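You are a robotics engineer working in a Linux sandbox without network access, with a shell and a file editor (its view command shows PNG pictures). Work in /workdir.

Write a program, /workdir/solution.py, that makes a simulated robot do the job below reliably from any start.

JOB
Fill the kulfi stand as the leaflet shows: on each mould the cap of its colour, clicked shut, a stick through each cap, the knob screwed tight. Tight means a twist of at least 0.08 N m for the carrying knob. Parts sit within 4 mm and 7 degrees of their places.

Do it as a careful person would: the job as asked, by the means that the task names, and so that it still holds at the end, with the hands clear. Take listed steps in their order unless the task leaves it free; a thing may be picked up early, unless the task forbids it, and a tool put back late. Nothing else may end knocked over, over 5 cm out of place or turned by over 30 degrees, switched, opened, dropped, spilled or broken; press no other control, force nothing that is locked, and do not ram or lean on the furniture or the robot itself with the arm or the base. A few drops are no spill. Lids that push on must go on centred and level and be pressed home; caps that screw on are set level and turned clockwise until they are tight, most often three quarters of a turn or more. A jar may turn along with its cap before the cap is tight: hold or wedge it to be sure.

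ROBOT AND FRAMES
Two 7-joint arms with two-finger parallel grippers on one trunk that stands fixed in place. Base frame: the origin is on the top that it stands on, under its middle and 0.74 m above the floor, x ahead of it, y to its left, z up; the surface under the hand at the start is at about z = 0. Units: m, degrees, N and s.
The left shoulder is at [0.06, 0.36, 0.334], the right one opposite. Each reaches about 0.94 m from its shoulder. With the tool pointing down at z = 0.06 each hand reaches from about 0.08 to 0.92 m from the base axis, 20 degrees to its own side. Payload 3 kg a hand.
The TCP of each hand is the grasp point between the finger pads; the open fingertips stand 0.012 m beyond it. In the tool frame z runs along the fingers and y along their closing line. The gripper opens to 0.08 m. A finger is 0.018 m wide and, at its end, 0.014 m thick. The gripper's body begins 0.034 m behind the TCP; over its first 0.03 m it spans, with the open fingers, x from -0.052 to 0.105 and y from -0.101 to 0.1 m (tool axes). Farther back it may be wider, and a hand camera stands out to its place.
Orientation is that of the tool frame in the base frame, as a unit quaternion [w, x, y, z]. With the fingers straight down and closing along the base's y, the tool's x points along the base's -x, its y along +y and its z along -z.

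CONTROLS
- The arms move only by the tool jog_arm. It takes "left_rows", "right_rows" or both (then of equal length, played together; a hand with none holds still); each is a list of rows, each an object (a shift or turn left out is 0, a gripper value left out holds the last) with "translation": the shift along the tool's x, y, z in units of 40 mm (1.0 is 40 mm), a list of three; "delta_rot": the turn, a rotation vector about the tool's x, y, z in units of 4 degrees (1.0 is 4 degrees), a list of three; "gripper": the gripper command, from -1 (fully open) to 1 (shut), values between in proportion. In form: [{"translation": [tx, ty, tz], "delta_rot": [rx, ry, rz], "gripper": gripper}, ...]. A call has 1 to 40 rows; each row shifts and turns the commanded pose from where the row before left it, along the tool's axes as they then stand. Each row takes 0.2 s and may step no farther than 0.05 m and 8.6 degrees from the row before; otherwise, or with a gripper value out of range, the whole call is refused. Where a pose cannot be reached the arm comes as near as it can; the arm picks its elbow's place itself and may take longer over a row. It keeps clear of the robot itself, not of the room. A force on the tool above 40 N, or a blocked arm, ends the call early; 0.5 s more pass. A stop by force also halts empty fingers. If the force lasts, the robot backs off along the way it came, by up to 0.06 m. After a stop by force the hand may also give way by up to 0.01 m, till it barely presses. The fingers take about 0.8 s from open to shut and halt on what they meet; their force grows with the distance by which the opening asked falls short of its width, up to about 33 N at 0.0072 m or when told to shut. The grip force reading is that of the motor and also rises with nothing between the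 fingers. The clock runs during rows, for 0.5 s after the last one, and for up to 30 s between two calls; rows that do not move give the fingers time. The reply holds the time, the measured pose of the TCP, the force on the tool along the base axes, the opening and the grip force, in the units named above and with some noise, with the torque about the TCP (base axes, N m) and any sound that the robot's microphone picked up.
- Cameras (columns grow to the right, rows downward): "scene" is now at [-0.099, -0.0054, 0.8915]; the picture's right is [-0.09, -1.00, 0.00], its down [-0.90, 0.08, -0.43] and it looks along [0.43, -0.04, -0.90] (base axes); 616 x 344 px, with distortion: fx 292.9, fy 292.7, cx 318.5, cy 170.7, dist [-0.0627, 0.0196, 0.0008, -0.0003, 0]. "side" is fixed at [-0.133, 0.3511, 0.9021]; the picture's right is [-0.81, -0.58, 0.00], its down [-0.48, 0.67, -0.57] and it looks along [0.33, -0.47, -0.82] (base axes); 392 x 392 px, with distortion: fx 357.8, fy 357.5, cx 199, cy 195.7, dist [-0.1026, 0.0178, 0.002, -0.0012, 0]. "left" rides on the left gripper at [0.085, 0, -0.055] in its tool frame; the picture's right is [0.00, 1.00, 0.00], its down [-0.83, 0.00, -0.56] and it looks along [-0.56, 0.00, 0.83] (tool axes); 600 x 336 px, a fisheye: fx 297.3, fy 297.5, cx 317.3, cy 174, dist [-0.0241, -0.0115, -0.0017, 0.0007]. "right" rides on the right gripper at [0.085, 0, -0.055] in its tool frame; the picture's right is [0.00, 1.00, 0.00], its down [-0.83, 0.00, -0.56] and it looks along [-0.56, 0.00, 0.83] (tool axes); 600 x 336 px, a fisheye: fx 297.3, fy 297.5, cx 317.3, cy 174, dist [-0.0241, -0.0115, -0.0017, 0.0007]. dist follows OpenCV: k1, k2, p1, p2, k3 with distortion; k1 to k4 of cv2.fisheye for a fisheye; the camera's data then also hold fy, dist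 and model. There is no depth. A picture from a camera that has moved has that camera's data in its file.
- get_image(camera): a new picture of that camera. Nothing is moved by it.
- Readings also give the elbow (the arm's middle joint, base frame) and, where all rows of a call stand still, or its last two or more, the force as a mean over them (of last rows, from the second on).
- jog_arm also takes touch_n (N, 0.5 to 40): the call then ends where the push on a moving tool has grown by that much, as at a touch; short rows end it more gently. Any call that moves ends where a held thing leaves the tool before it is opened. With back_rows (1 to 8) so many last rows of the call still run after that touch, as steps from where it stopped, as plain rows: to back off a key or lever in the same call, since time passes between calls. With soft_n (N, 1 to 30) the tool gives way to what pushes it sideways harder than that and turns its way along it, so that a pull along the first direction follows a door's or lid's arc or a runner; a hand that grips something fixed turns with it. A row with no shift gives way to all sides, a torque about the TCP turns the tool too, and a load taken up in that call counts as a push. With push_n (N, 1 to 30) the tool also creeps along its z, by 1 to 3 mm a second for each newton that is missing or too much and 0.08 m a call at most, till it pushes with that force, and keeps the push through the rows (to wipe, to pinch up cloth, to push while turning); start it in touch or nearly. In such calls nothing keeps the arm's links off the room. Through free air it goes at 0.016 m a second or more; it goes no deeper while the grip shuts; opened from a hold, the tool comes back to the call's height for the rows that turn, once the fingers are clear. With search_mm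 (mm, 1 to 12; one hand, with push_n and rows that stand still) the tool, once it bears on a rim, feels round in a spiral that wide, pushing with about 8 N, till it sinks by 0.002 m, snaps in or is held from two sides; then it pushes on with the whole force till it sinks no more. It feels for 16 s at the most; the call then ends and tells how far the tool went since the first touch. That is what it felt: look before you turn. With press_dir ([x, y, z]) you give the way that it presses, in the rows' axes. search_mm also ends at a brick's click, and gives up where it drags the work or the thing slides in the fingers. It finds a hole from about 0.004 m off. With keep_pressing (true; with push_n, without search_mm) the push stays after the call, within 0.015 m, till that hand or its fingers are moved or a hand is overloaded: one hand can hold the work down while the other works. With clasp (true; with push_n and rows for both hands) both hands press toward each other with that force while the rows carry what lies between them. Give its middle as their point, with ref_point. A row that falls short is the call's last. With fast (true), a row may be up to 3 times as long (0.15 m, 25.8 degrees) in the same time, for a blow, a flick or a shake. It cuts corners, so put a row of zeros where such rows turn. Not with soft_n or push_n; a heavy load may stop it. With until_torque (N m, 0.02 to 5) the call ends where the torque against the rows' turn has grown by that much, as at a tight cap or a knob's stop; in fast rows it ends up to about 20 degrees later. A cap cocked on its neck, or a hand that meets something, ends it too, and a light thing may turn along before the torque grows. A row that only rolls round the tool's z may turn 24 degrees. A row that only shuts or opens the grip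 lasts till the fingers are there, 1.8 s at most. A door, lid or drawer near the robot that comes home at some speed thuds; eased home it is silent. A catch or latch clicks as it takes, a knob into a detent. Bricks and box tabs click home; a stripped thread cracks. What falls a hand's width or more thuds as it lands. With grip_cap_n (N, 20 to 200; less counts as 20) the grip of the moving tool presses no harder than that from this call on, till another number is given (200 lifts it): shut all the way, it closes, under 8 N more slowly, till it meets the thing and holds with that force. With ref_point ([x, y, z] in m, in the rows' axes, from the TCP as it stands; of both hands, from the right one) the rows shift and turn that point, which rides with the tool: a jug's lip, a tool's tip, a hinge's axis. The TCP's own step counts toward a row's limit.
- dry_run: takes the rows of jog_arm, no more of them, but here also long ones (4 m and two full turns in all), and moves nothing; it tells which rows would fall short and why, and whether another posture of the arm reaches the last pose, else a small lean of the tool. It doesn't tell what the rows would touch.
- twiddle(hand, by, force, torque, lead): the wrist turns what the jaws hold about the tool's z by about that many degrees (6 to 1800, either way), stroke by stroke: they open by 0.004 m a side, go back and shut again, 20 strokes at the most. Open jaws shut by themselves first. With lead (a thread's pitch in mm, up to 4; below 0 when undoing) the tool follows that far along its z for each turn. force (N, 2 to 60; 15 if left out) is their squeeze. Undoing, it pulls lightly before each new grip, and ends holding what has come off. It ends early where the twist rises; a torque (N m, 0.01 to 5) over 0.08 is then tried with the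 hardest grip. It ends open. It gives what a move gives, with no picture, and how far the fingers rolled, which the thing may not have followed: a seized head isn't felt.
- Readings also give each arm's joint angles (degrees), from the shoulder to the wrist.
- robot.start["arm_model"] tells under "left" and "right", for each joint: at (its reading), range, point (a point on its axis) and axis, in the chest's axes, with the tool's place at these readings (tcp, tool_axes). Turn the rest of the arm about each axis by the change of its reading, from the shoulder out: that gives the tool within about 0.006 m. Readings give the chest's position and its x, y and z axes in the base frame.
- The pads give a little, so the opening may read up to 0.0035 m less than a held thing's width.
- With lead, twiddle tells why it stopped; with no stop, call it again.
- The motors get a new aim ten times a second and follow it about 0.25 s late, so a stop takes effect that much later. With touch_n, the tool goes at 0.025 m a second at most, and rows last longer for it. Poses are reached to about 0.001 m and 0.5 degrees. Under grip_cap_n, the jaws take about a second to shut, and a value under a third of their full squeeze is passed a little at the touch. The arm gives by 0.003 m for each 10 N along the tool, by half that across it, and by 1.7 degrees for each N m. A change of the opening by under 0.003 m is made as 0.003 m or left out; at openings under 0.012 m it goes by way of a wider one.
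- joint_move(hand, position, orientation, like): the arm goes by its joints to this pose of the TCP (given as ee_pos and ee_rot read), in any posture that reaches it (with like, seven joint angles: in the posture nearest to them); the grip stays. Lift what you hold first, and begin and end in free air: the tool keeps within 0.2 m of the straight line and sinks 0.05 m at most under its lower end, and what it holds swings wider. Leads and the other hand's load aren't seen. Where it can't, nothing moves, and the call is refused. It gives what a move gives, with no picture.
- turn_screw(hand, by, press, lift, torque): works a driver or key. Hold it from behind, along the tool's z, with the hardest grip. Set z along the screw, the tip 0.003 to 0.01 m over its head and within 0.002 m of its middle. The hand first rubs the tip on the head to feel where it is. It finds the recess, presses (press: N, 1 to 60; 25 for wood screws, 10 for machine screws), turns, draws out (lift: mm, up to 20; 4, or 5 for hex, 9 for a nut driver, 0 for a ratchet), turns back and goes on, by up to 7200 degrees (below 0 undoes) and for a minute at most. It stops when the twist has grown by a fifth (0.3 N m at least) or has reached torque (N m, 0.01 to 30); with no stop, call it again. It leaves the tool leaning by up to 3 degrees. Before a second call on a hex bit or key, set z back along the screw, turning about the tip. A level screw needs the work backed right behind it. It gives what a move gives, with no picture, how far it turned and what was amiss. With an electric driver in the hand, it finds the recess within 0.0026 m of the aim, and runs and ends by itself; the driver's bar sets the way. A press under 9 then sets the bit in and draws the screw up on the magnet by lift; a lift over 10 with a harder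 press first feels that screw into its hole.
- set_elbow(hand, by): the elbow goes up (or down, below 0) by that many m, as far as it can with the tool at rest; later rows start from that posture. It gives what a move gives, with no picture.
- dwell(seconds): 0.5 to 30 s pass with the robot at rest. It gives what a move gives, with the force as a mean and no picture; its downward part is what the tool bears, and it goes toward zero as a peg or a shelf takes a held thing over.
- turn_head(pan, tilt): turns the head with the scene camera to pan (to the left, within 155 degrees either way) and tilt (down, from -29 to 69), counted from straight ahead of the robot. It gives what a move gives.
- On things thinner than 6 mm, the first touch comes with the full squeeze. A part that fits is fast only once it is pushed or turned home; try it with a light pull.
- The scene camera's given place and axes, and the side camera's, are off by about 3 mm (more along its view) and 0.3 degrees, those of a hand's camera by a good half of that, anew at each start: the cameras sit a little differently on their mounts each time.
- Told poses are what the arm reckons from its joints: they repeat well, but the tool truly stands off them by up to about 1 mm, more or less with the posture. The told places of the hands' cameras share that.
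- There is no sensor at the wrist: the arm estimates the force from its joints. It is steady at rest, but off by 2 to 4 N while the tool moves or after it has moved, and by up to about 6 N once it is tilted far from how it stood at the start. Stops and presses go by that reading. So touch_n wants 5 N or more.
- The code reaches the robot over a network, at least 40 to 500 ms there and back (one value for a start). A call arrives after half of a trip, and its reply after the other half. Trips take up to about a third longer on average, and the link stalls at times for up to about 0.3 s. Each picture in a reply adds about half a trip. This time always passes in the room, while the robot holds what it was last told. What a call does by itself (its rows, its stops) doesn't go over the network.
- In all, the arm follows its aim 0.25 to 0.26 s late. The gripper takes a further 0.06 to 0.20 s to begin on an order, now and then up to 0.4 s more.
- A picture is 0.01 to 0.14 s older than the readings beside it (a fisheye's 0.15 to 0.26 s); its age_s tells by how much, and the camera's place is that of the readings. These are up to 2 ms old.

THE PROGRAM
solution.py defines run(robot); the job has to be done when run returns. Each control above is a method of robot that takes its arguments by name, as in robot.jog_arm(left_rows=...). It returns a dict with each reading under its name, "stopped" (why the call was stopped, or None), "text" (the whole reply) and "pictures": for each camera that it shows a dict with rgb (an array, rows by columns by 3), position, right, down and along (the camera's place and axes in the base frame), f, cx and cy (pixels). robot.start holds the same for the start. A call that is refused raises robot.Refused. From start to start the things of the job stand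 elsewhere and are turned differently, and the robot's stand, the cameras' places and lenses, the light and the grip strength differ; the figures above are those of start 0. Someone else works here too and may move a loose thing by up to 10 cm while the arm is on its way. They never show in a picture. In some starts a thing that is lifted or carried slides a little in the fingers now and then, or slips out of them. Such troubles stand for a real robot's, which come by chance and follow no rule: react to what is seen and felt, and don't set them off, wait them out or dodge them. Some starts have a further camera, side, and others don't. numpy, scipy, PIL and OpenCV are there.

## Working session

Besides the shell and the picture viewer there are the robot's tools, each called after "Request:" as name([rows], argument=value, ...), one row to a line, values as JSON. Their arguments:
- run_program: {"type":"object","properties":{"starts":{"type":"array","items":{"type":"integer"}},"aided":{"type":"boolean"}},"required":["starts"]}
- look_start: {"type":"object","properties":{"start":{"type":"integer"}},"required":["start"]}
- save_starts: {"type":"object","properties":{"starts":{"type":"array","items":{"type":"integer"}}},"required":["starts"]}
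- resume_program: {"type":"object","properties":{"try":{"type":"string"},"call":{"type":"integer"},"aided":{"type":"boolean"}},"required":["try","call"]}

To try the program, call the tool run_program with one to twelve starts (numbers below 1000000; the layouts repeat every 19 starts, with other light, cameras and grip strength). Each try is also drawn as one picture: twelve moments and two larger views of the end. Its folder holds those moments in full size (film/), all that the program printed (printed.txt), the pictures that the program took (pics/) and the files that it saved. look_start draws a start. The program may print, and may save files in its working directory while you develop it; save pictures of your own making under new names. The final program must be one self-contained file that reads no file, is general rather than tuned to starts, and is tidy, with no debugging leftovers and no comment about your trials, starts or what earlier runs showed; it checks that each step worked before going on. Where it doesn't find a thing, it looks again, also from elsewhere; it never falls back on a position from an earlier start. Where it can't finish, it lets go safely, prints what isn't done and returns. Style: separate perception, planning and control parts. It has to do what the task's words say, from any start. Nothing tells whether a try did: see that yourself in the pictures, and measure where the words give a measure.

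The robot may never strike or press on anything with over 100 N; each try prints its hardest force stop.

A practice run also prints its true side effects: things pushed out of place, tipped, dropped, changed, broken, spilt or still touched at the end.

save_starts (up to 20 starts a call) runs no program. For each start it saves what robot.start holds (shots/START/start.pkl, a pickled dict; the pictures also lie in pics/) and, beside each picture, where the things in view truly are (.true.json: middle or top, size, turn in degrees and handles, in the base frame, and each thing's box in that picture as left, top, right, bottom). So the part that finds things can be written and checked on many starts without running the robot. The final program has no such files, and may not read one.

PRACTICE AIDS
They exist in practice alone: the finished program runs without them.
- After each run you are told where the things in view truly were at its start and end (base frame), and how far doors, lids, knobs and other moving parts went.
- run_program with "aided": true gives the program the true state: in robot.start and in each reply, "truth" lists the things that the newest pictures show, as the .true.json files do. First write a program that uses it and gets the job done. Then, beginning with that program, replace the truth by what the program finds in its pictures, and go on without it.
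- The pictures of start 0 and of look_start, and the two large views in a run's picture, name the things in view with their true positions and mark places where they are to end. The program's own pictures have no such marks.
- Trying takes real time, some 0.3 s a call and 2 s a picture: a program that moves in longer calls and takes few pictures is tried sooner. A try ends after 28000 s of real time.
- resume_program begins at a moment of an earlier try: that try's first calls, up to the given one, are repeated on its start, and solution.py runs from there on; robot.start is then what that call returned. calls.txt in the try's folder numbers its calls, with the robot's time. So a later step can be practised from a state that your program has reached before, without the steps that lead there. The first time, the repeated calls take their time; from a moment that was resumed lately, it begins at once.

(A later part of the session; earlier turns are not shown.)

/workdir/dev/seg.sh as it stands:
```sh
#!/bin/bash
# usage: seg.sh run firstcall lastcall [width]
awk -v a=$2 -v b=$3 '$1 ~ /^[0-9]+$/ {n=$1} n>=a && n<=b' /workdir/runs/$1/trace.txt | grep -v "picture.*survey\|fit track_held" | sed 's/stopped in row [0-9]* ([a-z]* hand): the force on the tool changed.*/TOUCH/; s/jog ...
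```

View /workdir/dev/a.png

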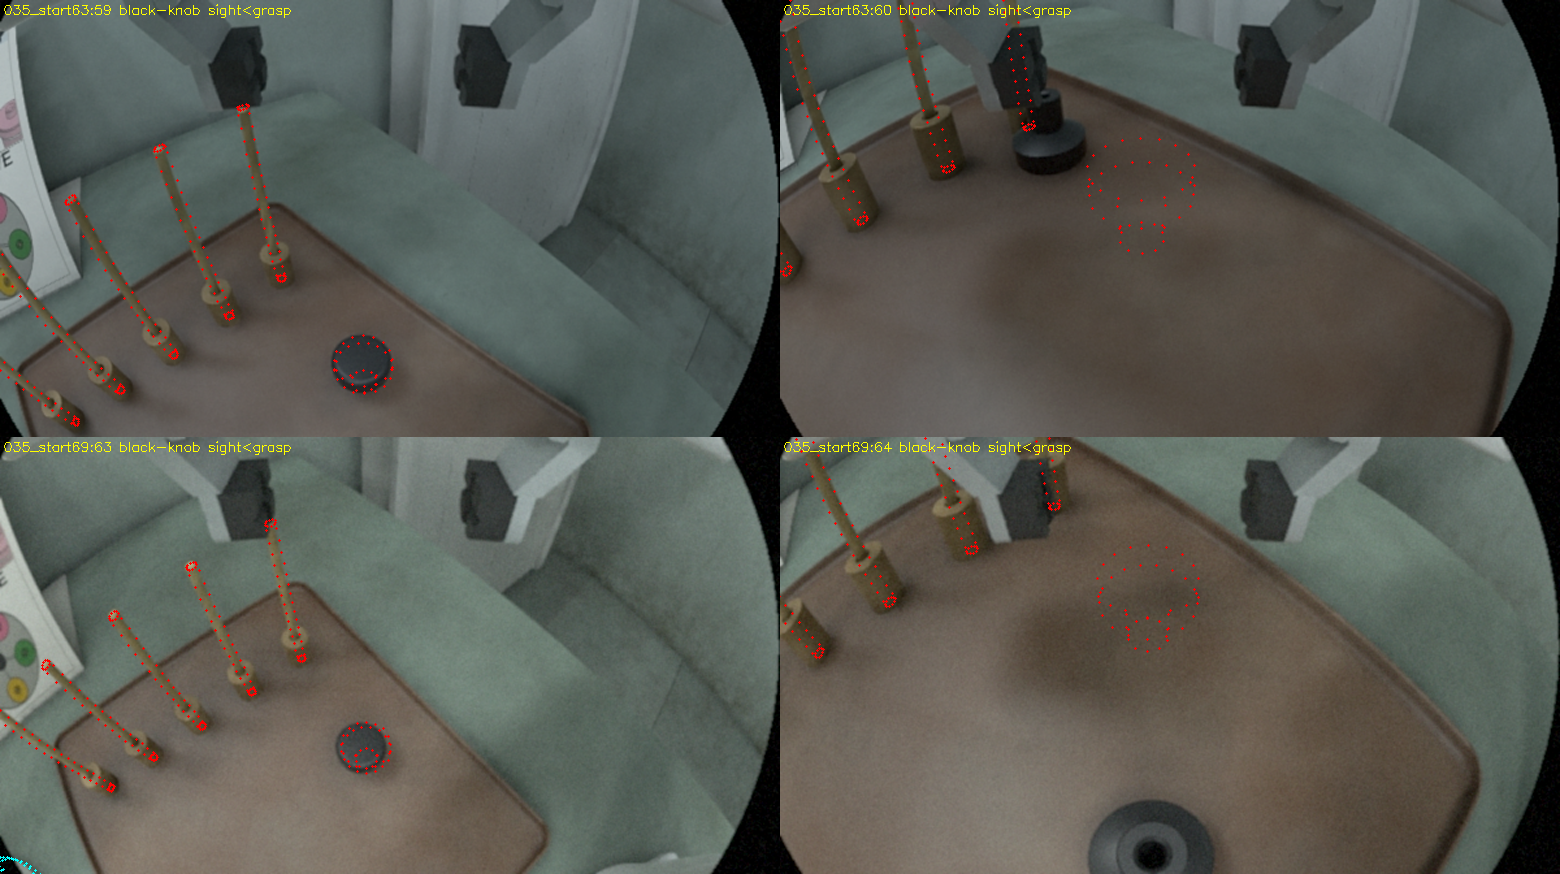

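```bash
cd /workdir; export OMP_NUM_THREADS=1 OPENBLAS_NUM_THREADS=1; cat > dev/t69.py <<'E'
import glob,os,pickle,numpy as np,re
n=0
for d in sorted(glob.glob('runs/0[123]*')):
    if not os.path.exists(d+'/trace.txt') or not os.path.exists(d+'/log.pkl'): continue
    if d[5:8] in('030','031','032','033'): continue
    T=open(d+'/trace.txt').read()
    if 'real' not in T[-60:]: continue
    n+=1
    ms=list(re.finditer(r'!! the (\w+) (\w+) is not where|!! the (stand) is not where',T))
    if not ms: continue
    L=pickle.load(open(d+'/log.pkl','rb')); seen=set()
    for m in ms:
        i=int(re.findall(r'picture (\d+)',T[:m.start()])[-1]); key=m.groups()
        if key in seen or 'truth' not in L[i]['read']: continue
        seen.add(key); first={}; after={}
        for p in L[:8]:
            for t in p['read']['truth']: first[t['name']+(str(round(t['centre'][1],2)) if 'stick' in t['name'] else '')]=t
        for p in L[i:i+7]:
            for t in p['read']['truth']: after[t['name']+(str(round(t['centre'][1],2)) if 'stick' in t['name'] else '')]=t
        name='kulfi stand' if m[3] else {'cap':f'{m[1]} mould cap','mould':dict(yellow='mango',green='pista',pink='rose',white='malai',purple='jamun').get(m[1],'')+' mould'}.get(m[2])
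        if name not in first or name not in after: print(d[5:],key); continue
        a,b=np.array(first[name]['centre']),np.array(after[name]['centre'])
        near=sorted((round(float(np.linalg.norm(np.array(t['centre'][:2])-b[:2])),3),k[:14]) for k,t in after.items() if k!=name)[:2]
        print(d[5:],name,(b-a).round(3),np.linalg.norm(b-a).round(3),'tilt',after[name]['tilt'],near)
print(n,'runs')
E
python3 dev/t69.py; dev/seg.sh 035_start69 412 416 170;  dev/seg.sh 035_start69 455 490 150 | grep -v "fit \|picture\|truth"
```

```text
020_start13 green mould cap [0.063 0.005 0.   ] 0.063 tilt 0 [(0.092, 'pink mould cap'), (0.1, 'white mould ca')]
021_start11 yellow mould cap [ 0.044 -0.056  0.   ] 0.071 tilt 0 [(0.061, 'bamboo stick-0'), (0.071, 'bamboo stick-0')]
021_start12 yellow mould cap [0.053 0.025 0.   ] 0.059 tilt 0 [(0.047, 'bamboo stick-0'), (0.066, 'bamboo stick-0')]
021_start2 purple mould cap [0. 0. 0.] 0.0 tilt 0 [(0.186, 'bamboo stick-0'), (0.188, 'bamboo stick-0')]
021_start7 pista mould [0. 0. 0.] 0.0 tilt 0 [(0.105, 'jamun mould'), (0.111, 'rose mould')]
021_start7 kulfi stand [0. 0. 0.] 0.0 tilt 0 [(0.063, 'rose mould'), (0.064, 'malai mould')]
021_start8 purple mould cap [0. 0. 0.] 0.0 tilt 0 [(0.124, 'pink mould cap'), (0.124, 'rose mould')]
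026_start27 ('black', 'knob', None)
026_start34 pink mould cap [-0.064 -0.076  0.   ] 0.099 tilt 0 [(0.077, 'white mould ca'), (0.101, 'purple mould c')]
029_start38 ('black', 'knob', None)
029_start38 ('bamboo', 'stick', None)
029_start41 ('black', 'knob', None)
029_start43 purple mould cap [0.011 0.098 0.   ] 0.099 tilt 0 [(0.175, 'bamboo stick-0'), (0.176, 'bamboo stick-0')]
029_start47 purple mould cap [0.046 0.03  0.   ] 0.055 tilt 0 [(0.136, 'bamboo stick-0'), (0.143, 'bamboo stick-0')]
029_start48 green mould cap [0.078 0.004 0.   ] 0.078 tilt 0 [(0.089, 'pink mould cap'), (0.11, 'white mould ca')]
034_start51 pink mould cap [ 0.001 -0.085  0.   ] 0.085 tilt 0 [(0.098, 'bamboo stick-0'), (0.102, 'bamboo stick-0')]
034_start54 white mould cap [ 0.011 -0.051  0.   ] 0.052 tilt 0 [(0.118, 'purple mould c'), (0.179, 'bamboo stick-0')]
034_start56 green mould cap [ 0.079 -0.028  0.   ] 0.084 tilt 0 [(0.097, 'purple mould c'), (0.11, 'bamboo stick-0')]
034_start6 green mould cap [0.093 0.009 0.   ] 0.093 tilt 0 [(0.097, 'bamboo stick-0'), (0.098, 'pink mould cap')]
034_start8 white mould cap [ 0.032 -0.089  0.   ] 0.095 tilt 0 [(0.082, 'purple mould c'), (0.16, 'bamboo stick-0')]
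035_start59 purple mould cap [0.143 0.667 0.   ] 0.682 tilt 0 [(0.236, 'jamun mould'), (0.276, 'mango mould')]
035_start61 green mould cap [ 0.067 -0.002  0.   ] 0.067 tilt 0 [(0.099, 'pink mould cap'), (0.102, 'purple mould c')]
035_start62 yellow mould cap [-0.028 -0.056  0.   ] 0.063 tilt 0 [(0.066, 'purple mould c'), (0.08, 'green mould ca')]
035_start63 ('black', 'knob', None)
035_start65 yellow mould cap [ 0.039 -0.063  0.   ] 0.074 tilt 0 [(0.065, 'bamboo stick-0'), (0.08, 'bamboo stick-0')]
035_start69 ('black', 'knob', None)
79 runs
413 t710.5 l j2 ouch_n=7.0 [ 0.2605 -0.2747 0.0336] [165.1 0. ] F[0.5 1.4 1. ] w0.0535 q[46,50,29,97,-34,42,-103] 
414 t711.8 l j1 [ 0.2606 -0.2746 0.0341] [165.1 0. ] F[0.8 1.8 0.3] w0.0158 q[46,50,29,97,-34,42,-103] 
415 t714.4 l j6 [ 0.2612 -0.2744 0.2088] [165.1 0. ] F[ 0.3 -0.1 -2.9] w0.0158 q[40,34,38,98,-24,57,-108] 
!! there is no way to hand the knob over
416 t715.3 l j1 [ 0.2608 -0.2742 0.2194] [165.1 -0. ] F[ 0.3 -0.2 -3.1] w0.0158 q[39,33,39,98,-24,58,-108] 
455 t792.8 l joi [0.448 0.1161 0.545 ] [-95.5 -16. ] F[0. 3.1 0.1] w0.0538 q[35,-14,-10,103,17,96,-67] 0.5 
456 t795.4 l joi [ 0.3176 -0.2423 0.3103] [-164.7 -14. ] F[-0.8 1. -0.9] w0.0538 q[53,22,12,93,10,69,-104] 0.6 
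457 t796.8 l j4 [ 0.255 -0.2756 0.22 ] [-164.7 -13.9] F[1.6 1.6 2.2] w0.0538 q[57,28,15,98,8,57,-99] 
458 t798.4 l j1 [ 0.2538 -0.2755 0.2201] [-164.7 -14. ] F[1.6 1.3 2.2] w0.0538 q[57,28,15,98,8,57,-99] 
459 t799.9 l j1 ouch_n=7.0 [ 0.2542 -0.2757 0.1995] [-164.7 -14. ] F[1. 1. 2.6] w0.0538 q[57,30,15,98,8,54,-99] 
462 t806.7 l j4 ouch_n=7.0 [ 0.2591 -0.274 0.0777] [-164.7 -14. ] F[0.4 1.4 2.4] w0.0538 q[57,42,15,99,6,42,-101] 
465 t810.4 l j2 ouch_n=7.0 [ 0.2586 -0.2742 0.0357] [-164.7 -14. ] F[-0.6 0.4 1.6] w0.0538 q[57,46,15,97,5,39,-101] 
466 t812.2 l j1 [ 0.2587 -0.2743 0.0358] [-165.1 -14. ] F[-0.4 0.7 1.4] w0.015 q[57,47,15,97,5,39,-102] 
467 t814.0 l j6 [ 0.2586 -0.2747 0.2095] [-165.1 -14. ] F[ 0.8 0.8 -0.3] w0.0149 q[55,29,16,98,7,56,-99] 
468 t827.1 l j1 [ 0.2589 -0.2751 0.2198] [-165.1 -14. ] F[1.2 0.4 0.3] w0.0149 q[55,29,17,97,7,57,-99] 
469 t828.5 l j4 [ 0.3215 -0.2422 0.3106] [-165.1 -14. ] F[-0.3 0.8 -0.1] w0.0149 q[49,22,16,92,8,69,-104] 
470 t830.7 l joi [ 0.3979 -0.0727 0.2417] [-155. 13.2] F[-2.6 -2.5 1.1] w0.0149 q[53,22,5,100,-18,86,-94] 2.3 
471 t832.1 l joi [0.467 0.0907 0.275 ] [-120.3 60.9] F[-1.8 -0.4 0.1] w0.0149 q[61,22,-10,109,-43,104,-85] 0.7 
!! joint_move was refused: it found no way there; nothing moved
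REFUSED joint_move joint_move was refused: it found no way there; nothing moved
472 t834.7 l joi [0.5064 0.1038 0.3632] [-104.6 108.2] F[-0.4 2.1 -0.8] w0.0149 q[72,25,-19,113,-73,117,-75] 2.3 
!! joint_move was refused: it found no way there; nothing moved
REFUSED joint_move joint_move was refused: it found no way there; nothing moved
!! joint_move was refused: it found no way there; nothing moved
REFUSED joint_move joint_move was refused: it found no way there; nothing moved
!! joint_move was refused: it found no way there; nothing moved
REFUSED joint_move joint_move was refused: it found no way there; nothing moved
473 t838.7 l joi [0.4641 0.0472 0.4102] [-116.7 126.4] F[-1.3 0.4 -1.8] w0.0149 q[82,21,-21,123,-92,123,-70] 1.7 
!! joint_move was refused: it found no way there; nothing moved
REFUSED joint_move joint_move was refused: it found no way there; nothing moved
474 t841.0 l joi [0.426 0.0705 0.483 ] [-130.5 150.9] F[-1. -1. -0.7] w0.0149 q[88,20,-31,132,-109,143,-47] 1.3 
475 t842.1 l joi [0.3594 0.0002 0.4496] [-149.8 167.2] F[-0.9 -0.5 -1.9] w0.0149 q[97,26,-33,138,-121,148,-43] 0.4 
476 t844.7 r joi [ 0.5085 -0.4607 0.5046] [50.1 -8. ] F[-0.3 0. 0.4] w0.0539 q[25,-19,-35,109,0,90,-58] 0.5 
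477 t847.2 r joi [ 0.3607 -0.0012 0.5579] [119.8 -0.1] F[0.9 0.1 0.2] w0.0539 q[50,-14,0,101,0,93,-70] 1.0 
478 t848.8 r j1 [ 0.3597 -0.0002 0.5578] [119.8 -0.1] F[ 1.7 -0.6 0.5] w0.0539 q[50,-14,0,101,0,93,-70] 
479 t849.6 r j1 [ 0.3597 -0.0002 0.5578] [119.8 -0.1] F[ 1.7 -0.4 0.5] w0.0539 q[50,-14,0,101,0,93,-70] 
480 t850.5 r j1 [ 0.3597 -0.0002 0.5578] [119.8 -0.1] F[ 1.7 -0.5 0.5] w0.0539 q[50,-14,0,101,0,93,-70] 
483 t852.8 r j2 [ 0.3628 -0.0007 0.5145] [119.8 -0.1] F[ 0.6 -0.9 1.3] w0.0539 q[50,-16,0,109,0,87,-70] 
486 t856.4 r j2 ouch_n=7.0 [ 0.3625 -0.0005 0.4753] [119.8 -0.1] F[ 0.8 -0.9 1.2] w0.0539 q[50,-16,0,116,0,81,-70] 
487 t858.2 r j1 [ 0.3621 -0.0007 0.4753] [119.8 -0.1] F[-0.1 -1.6 1.6] w0.0321 q[50,-17,0,116,0,81,-70] 
488 t859.4 l j1 [0.3603 0.0004 0.4495] [-150.3 167.2] F[-2.3 -0.9 -1.7] w0.0539 q[97,26,-33,138,-121,148,-43] 
489 t860.6 r j3 [ 0.3623 -0.0009 0.5583] [119.8 -0.1] F[-0.3 -0.3 0.4] w0.0321 q[49,-14,0,101,0,93,-70] 
490 t861.8 l j3 [ 0.3471 -0.007 0.3809] [-150.1 167.2] F[ 0.3 -2.2 -0.2] w0.0539 q[92,37,-25,132,-108,151,-34] 
```

```bash
cd /workdir && wc -l src/* && cat src/f_job.py
```

```text
   129 src/a_model.py
   277 src/b_vision.py
   519 src/c_scene.py
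   559 src/d_planning.py
   196 src/e_control.py
   391 src/f_job.py
  2071 total


# ======================================================================================
# The job
# ======================================================================================

SURVEY_PLACES = np.array([[0.39, 0.07, 0.35], [0.29, 0.21, 0.35], [0.39, 0.33, 0.35]])  # of the left hand
SURVEY_SHIFTS = np.array([[0.0, 0.0, 0.0], [-0.04, 0.05, -0.03], [0.03, -0.04, 0.03]])
TIGHT = 0.15  # N m
ATTEMPTS = 6


class Job:
    """Takes the parts to the stand one by one, with one hand at a time."""

    def __init__(self, robot):
        readings = dict(robot.start)
        self.hands = {side: Hand(robot, side, readings) for side in HANDS}
        for side, hand in self.hands.items():
            hand.other = self.hands[OTHER[side]]
            hand.arm = hand.arm.among(hand.other.arm.capsules(PARKED))
        self.arms = {side: hand.arm for side, hand in self.hands.items()}
        self.hand = self.hands["right"]
        self.scene = Scene()
        self.surveys = 0
        self.step = None
        self.tried = []  # the steps, hands and pitches that were tried
        self.sounds = {step: [] for step in STEPS}  # what was heard during each step
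        self.faults = dict.fromkeys(STEPS, "not reached")  # the steps that are not done, and why

    def space(self, without=None):
        scene = self.scene
        return Space(scene.assembly() + scene.loose_bodies(without) + scene.empty_holders, scene.trays, scene.leaflet)

    # ---- looking about

    def get_ready(self):
        for hand in self.hands.values():
            hand.rise(0.34)
            hand.go(np.r_[min(hand.pose[0], 0.42), hand.pose[1:]])
            mount, support = find_mount(hand.look())
            if support > 0.4:
                hand.mount = mount
        self.use("left")

    def use(self, side):
        """Goes on with that hand; the other one is parked, unless it offers a part."""
        self.hand = self.hands[side]
        if not self.hand.other.held:
            self.hand.other.travel(PARKED, self.space())

    def survey(self):
        """Looks over the whole table with both hands, each time from other places."""
        places, views = SURVEY_PLACES + SURVEY_SHIFTS[self.surveys % len(SURVEY_SHIFTS)], []
        self.surveys += 1
        for side in sorted(HANDS, key=lambda side: side != self.hand.side):
            self.use(side)
            for place in places[::-1] if views else places:
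                posture = plan_view(self.hand.arm, place * [1, 1 if side == "left" else -1, 1], self.space())
                if posture is not None:
                    self.hand.travel(posture, self.space())
                    views.append(self.hand.look())
        self.scene.take_survey(views)

    # ---- taking, carrying and setting down

    def plan_for(self, part, aim, body=None):
        def bias(hand, pitch):
            return 0.8 * (hand != self.hand.side) + 0.7 * self.tried.count((self.step, hand, pitch)) ** 2

        return plan_pick(self.arms, self.space(part), part.kind, body or part.body, aim, bias)

    def approach(self, plan):
        """Brings the plan's hand high over the plan's pose."""
        self.tried.append((self.step, plan.hand, plan.pose[4]))
        self.use(plan.hand)
        self.hand.travel(plan.posture, self.space())
        self.hand.way_out = way_up(plan.pose, plan.sidestep, HOVER_HEIGHT)
        self.hand.go(self.hand.way_out[-1])

    def come_close(self, plan):
        """Goes on down to close over the plan's pose."""
        for corner in way_up(plan.pose, plan.sidestep, HOVER_HEIGHT)[-2:0:-1] + [lifted(plan.pose, CLOSE_OVER)]:
            self.hand.go(corner)

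    def sight(self, part, plan, views):
        """Adds a view of a part to the views, and sets the plan's pose to where the part is now."""
        bearing = part.body.bearing
        views.append(self.hand.look())
        if not self.scene.track_part(views, part):
            raise Trouble(f"the {part.colour} {part.kind.name} is not where it was")
        turn = wrap(part.body.bearing - bearing)
        yaw = plan.pose[3] + (turn if abs(turn) < 25 else 0.0)
        plan.pose = grasp_poses(part.body, plan.height, [yaw], plan.pose[4], self.scene.trays)[0]

    def grasp(self, part, plan):
        """Comes down on a part, looking twice on the way, and shuts the jaws on it."""
        self.approach(plan)
        hand, views = self.hand, []
        hand.grip(part.kind.opening)
        hand.go(lookout(plan, part.body.at(part.kind.rim[0]) if part.standing else plan.pose[:3]))
        self.sight(part, plan, views)
        self.come_close(plan)
        self.sight(part, plan, views)
        if hand.move(plan.pose, touch_n=GUARD) and hand.pose[2] > plan.pose[2] + 0.002:
            raise Trouble(f"the fingers met something beside the {part.colour} {part.kind.name}")
        self.scene.take_up(part)
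        hand.seize(part, plan.height)

    def pick(self, part, plan):
        """Takes a loose part and lifts it clear of all else."""
        self.grasp(part, plan)
        self.hand.leave(carry_height(part.kind))
        self.hand.check_grip()

    def carry(self, aims):
        """Takes the lifted part over the aim that is best to reach; gives that aim."""
        hand, kind, space, options = self.hand, self.hand.held.kind, self.space(), []
        arm = hand.arm.without_margin()
        for aim in aims:
            ends, costs = aim.poses(kind, hand.held.body, space)
            if len(ends):
                goals, costs = plan_carries(arm, hand.posture[None], hand.pose[None], ends, costs, space)
                options.append((costs[0], goals[0], aim))
        cost, goal, aim = min(options, key=lambda option: option[0], default=(np.inf, None, None))
        if not np.isfinite(cost):
            raise Trouble(f"there is no way to carry the {kind.name}")
        hand.go(at_height(goal, hand.pose[2]), turn=goal[3] - hand.pose[3])
        hand.check_grip()
        return aim

    def set_down(self, places):
        """Stands the lifted part at one of the places."""
        hand, foot = self.hand, self.carry([aim_at_rest(place) for place in places]).foot
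        with suppress(Trouble):
            hand.look_at_held()
        hand.check_grip()
        rest = pose_for(hand.held.body, foot, hand.pose[3])
        hand.go(lifted(rest, CLOSE_OVER + 0.01))
        hand.feel_down(rest)
        self.scene.loose.append(replace(hand.held, body=upright(hand.held.kind.shape, foot, foot[2])))
        hand.release()
        hand.leave()

    def lay_back(self, plan):
        """Lays the held part back where that plan took it."""
        self.approach(plan)
        self.come_close(plan)
        self.hand.feel_down(plan.pose)
        self.hand.release()

    def hand_over(self, aim):
        """Holds the part upright between the arms, where the other hand takes it from above."""
        giver, part = self.hand, self.hand.held
        meeting = plan_handover(self.arms, giver.side, part.kind, part.body, aim, self.space())
        if meeting is None:
            raise Trouble(f"there is no way to hand the {part.kind.name} over")
        giver.travel(meeting[0], self.space())
        giver.check_grip()
        self.grasp(replace(part, body=giver.held_body()), meeting[1])
        giver.release()
        self.hand.leave()
        giver.go(backed_off(giver.pose))
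        giver.travel(PARKED, self.space())
        self.hand.go(at_height(self.hand.pose, carry_height(part.kind)))
        self.hand.check_grip()

    def take_upright(self, part, aim):
        """Gets a fallen part upright into a hand by way of the other one; tells whether there was a way to take it."""
        plan = self.plan_for(part, None)
        if plan is None and part.kind is STICKS:
            part.body = Body(STICK, part.body.at(STICK.height), -part.body.axis)
            plan = self.plan_for(part, None)
        if plan is None:
            return False
        self.pick(part, plan)
        try:
            self.hand_over(aim)
        except Trouble:
            if self.hands[plan.hand].is_gripping():
                self.hand.leave()
                self.lay_back(plan)
            raise
        return True

    def shift(self, part, suits):
        """Moves a part to a free place that suits; tells whether there was a way."""
        for place in self.scene.free_places(part.kind, part):
            plan = suits(place) and self.plan_for(part, aim_at_rest(place))
            if plan:
                self.pick(part, plan)
                self.set_down([place])
                return True
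        return False

    def make_way(self, part, aim):
        """For a part that can't go to its aim in one grasp: moves it to where it can, or else moves a neighbour off."""
        def distance(point):
            return np.linalg.norm((point - part.body.middle)[:2])

        neighbours = [other for other in self.scene.loose
                      if other is not part and other.kind is not STICKS and distance(other.body.foot) < 0.13]
        if not (self.shift(part, lambda place: self.plan_for(part, aim, upright(part.kind.shape, place, place[2])))
                or any(self.shift(other, lambda place: distance(place) > 0.15)
                       for other in sorted(neighbours, key=lambda other: distance(other.body.foot)))):
            raise Trouble(f"there is no way to take the {part.colour} {part.kind.name}")

    def fetch(self, kind, colour):
        """Brings a part over its home on the stand."""
        if not self.scene.candidates(kind, colour):
            raise Trouble(f"the {kind.name} is not to be seen")
        aim = aim_at_home(kind, colour, self.scene)
        for _ in range(4):
            for part in self.scene.candidates(kind, colour):
                plan = self.plan_for(part, aim)
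                if plan:
                    self.pick(part, plan)
                if plan or part.fallen and self.take_upright(part, aim):
                    self.carry([aim])
                    return
            self.make_way(part, aim)
        raise Trouble(f"the {kind.name} is hemmed in")

    # ---- fitting

    def check_stand(self, view, held=()):
        if not self.scene.track_stand(view, held):
            raise Trouble("the stand is not where it was")

    def line_up(self, colour):
        """Brings the held part's foot close over its place on the stand; gives the pose that has it home."""
        hand, kind = self.hand, self.hand.held.kind
        for attempt in range(5):
            view, body = hand.look_at_held()
            self.check_stand(view, [body])
            foot, receiver = self.scene.home(kind, colour).foot, self.scene.receiver(kind, colour)
            if receiver and attempt:
                found, support = self.scene.locate(view, receiver, [body])
                if support >= LEAST_SUPPORT:
                    foot[:2] = found.foot[:2]
            home = pose_for(hand.held.body, foot, hand.pose[3])
            if self.space().hand_gap(home[None], kind.opening)[0] < 0.0:
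                raise Trouble(f"the {kind.name} has slid so far that the hand has no room at the stand")
            hand.go(lifted(home, waiting_height(kind) - kind.seat))
            if attempt and np.linalg.norm((foot - body.foot)[:2]) < 0.0015:
                break
        return home

    def lower(self, home):
        """Lowers the held part to its home, feeling round where it catches on a rim; tells whether it got there."""
        hand, kind = self.hand, self.hand.held.kind
        for level in (*kind.ledges, kind.seat):
            if hand.held_body().foot[2] < level - 0.003 or not hand.feel_down(lifted(home, level - kind.seat)):
                continue
            hand.check_grip()
            foot = hand.held_body().foot
            if foot[2] > kind.seat + kind.short and abs(foot[2] - level) < 0.004:
                hand.press(8, 2, search_mm=3)
                hand.check_grip()
                foot = hand.held_body().foot
                home = np.r_[hand.pose[:2], home[2:]]
            if foot[2] <= kind.seat + kind.short or foot[2] > level - 0.003:
                return foot[2] <= kind.seat + kind.short
        return False

    def put_on(self, kind, colour):
        """Brings a part to the stand and lets go of it in its place."""
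        self.fetch(kind, colour)
        hand = self.hand
        for _ in range(3):
            home = self.line_up(colour)
            if self.lower(home) or kind is not STICKS and hand.look_at_held()[1].foot[2] <= kind.seat + kind.short:
                foot = hand.held_body().foot
                hand.release()
                self.scene.fitted.append((kind, colour))
                return foot
            hand.rise(home[2] + waiting_height(kind) - kind.seat)
        raise Trouble(f"the {kind.name} did not go into its place")

    def check_home(self, kind, colour, short=0.0):
        """Looks whether a part is in its home, or at most that far short of it; notes and tells that."""
        view, scene = self.hand.look(), self.scene
        least = LEAST_AT_HOME if (kind, colour) in scene.fitted else SURELY_AT_HOME
        scene.fitted = [step for step in scene.fitted if step != (kind, colour)]
        self.check_stand(view)
        if scene.evidence_at_home(view, kind, colour, short) >= least:
            scene.fitted.append((kind, colour))
        return (kind, colour) in scene.fitted

    def finds_at_home(self, kind, colour):
        """Brings an empty hand over a part's home; tells whether the part is in it."""
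        plan = self.plan_for(Part(kind, colour, self.scene.home(kind, colour)), aim_at_home(kind, colour, self.scene))
        if plan is None:
            raise Trouble(f"there is no way to the {kind.name}")
        self.approach(plan)
        self.hand.grip(kind.opening)
        return self.check_home(kind, colour, kind.short)

    def fingertips_onto(self, point, opening):
        """Sets the fingertips on a level top at the point; gives how much higher than that they meet it."""
        top = np.r_[point + FINGERTIP * UP, self.hand.pose[3], 0.0]
        self.hand.go(lifted(top, 0.01))
        self.hand.grip(opening)
        if not self.hand.feel_down(top):
            raise Trouble("the fingertips met nothing")
        return self.hand.pose[2] - top[2]

    def click_shut(self, foot):
        for _ in range(2):
            self.fingertips_onto(np.r_[foot[:2], CAPS.seat + CAPS.rim[0]], 0.023)
            self.hand.press(30, 2.4)
            if any("snap" in sound for sound in self.hand.sounds):
                return
        raise Trouble("the cap did not click")

    def screw_tight(self, foot):
        self.hand.go([*foot + KNOBS.grasp * UP, self.hand.pose[3], 0.0])
        if not any(self.hand.screw(900, TIGHT) for _ in range(5)):
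            raise Trouble("the knob did not come tight")
        if self.fingertips_onto(np.r_[self.hand.pose[:2], KNOBS.seat + KNOB.height], 0.012) > 0.005:
            raise Trouble("the knob has jammed before it was down")

    def take_step(self, kind, colour):
        """Puts a part on, unless it was set on before or has fallen into its home, and makes it fast."""
        if self.scene.stand is None:
            raise Trouble("the stand is not to be seen")
        if ((kind, colour) in self.scene.fitted or self.scene.lacks(kind, colour)) and self.finds_at_home(kind, colour):
            foot = self.scene.home(kind, colour).foot
        else:
            foot = self.put_on(kind, colour)
        if kind is CAPS:
            self.click_shut(foot)
        if kind is KNOBS:
            self.screw_tight(foot)
        self.hand.leave()
        if not self.check_home(kind, colour):
            raise Trouble(f"the {kind.name} is not to be seen on the stand")

    # ---- the whole

    def let_go(self):
        """Ends with the hands empty and clear; what is held is stood at a free place, or else lowered till it rests."""
        if self.hand.is_gripping():
            with suppress(Trouble):
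                self.hand.leave(carry_height(self.hand.held.kind))
                self.use(self.hand.side)
                self.set_down(self.scene.free_places(self.hand.held.kind))
        for hand in (self.hand, self.hand.other):
            if hand.is_gripping():
                with suppress(Trouble):
                    hand.move(at_height(hand.pose, TRAY_FLOOR + FINGERTIP), touch_n=GUARD)
            if hand.held:
                hand.release()
            hand.leave()

    def attempt(self, kind, colour):
        """Takes a step; after a trouble it lets go and looks about anew."""
        self.step = kind, colour
        for hand in self.hands.values():
            hand.sounds = self.sounds[kind, colour]
        try:
            self.take_step(kind, colour)
            del self.faults[kind, colour]
        except Trouble as trouble:
            print(f"{colour} {kind.name}: {trouble}; looking again")
            self.faults[kind, colour] = str(trouble)
            for remedy in (self.let_go, self.survey):
                with suppress(Trouble):
                    remedy()

    def do(self):
        """Takes the leaflet's steps kind by kind; one that fails comes again after the others of its kind."""
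        self.get_ready()
        self.survey()
        for kind in KINDS:
            for colour in ATTEMPTS * [colour for step_kind, colour in STEPS if step_kind is kind]:
                if (BELOW.get(kind), colour) in self.faults:
                    self.faults[kind, colour] = f"its {BELOW[kind].name} is not done"
                elif (kind, colour) in self.faults:
                    self.attempt(kind, colour)
        self.hand.travel(PARKED, self.space())


def run(robot):
    job = Job(robot)
    try:
        job.do()
    except Trouble as trouble:
        print(f"Stopped: {trouble}")
    for (kind, colour), fault in job.faults.items():
        print(f"Not done: {colour} {kind.name} ({fault})")
```

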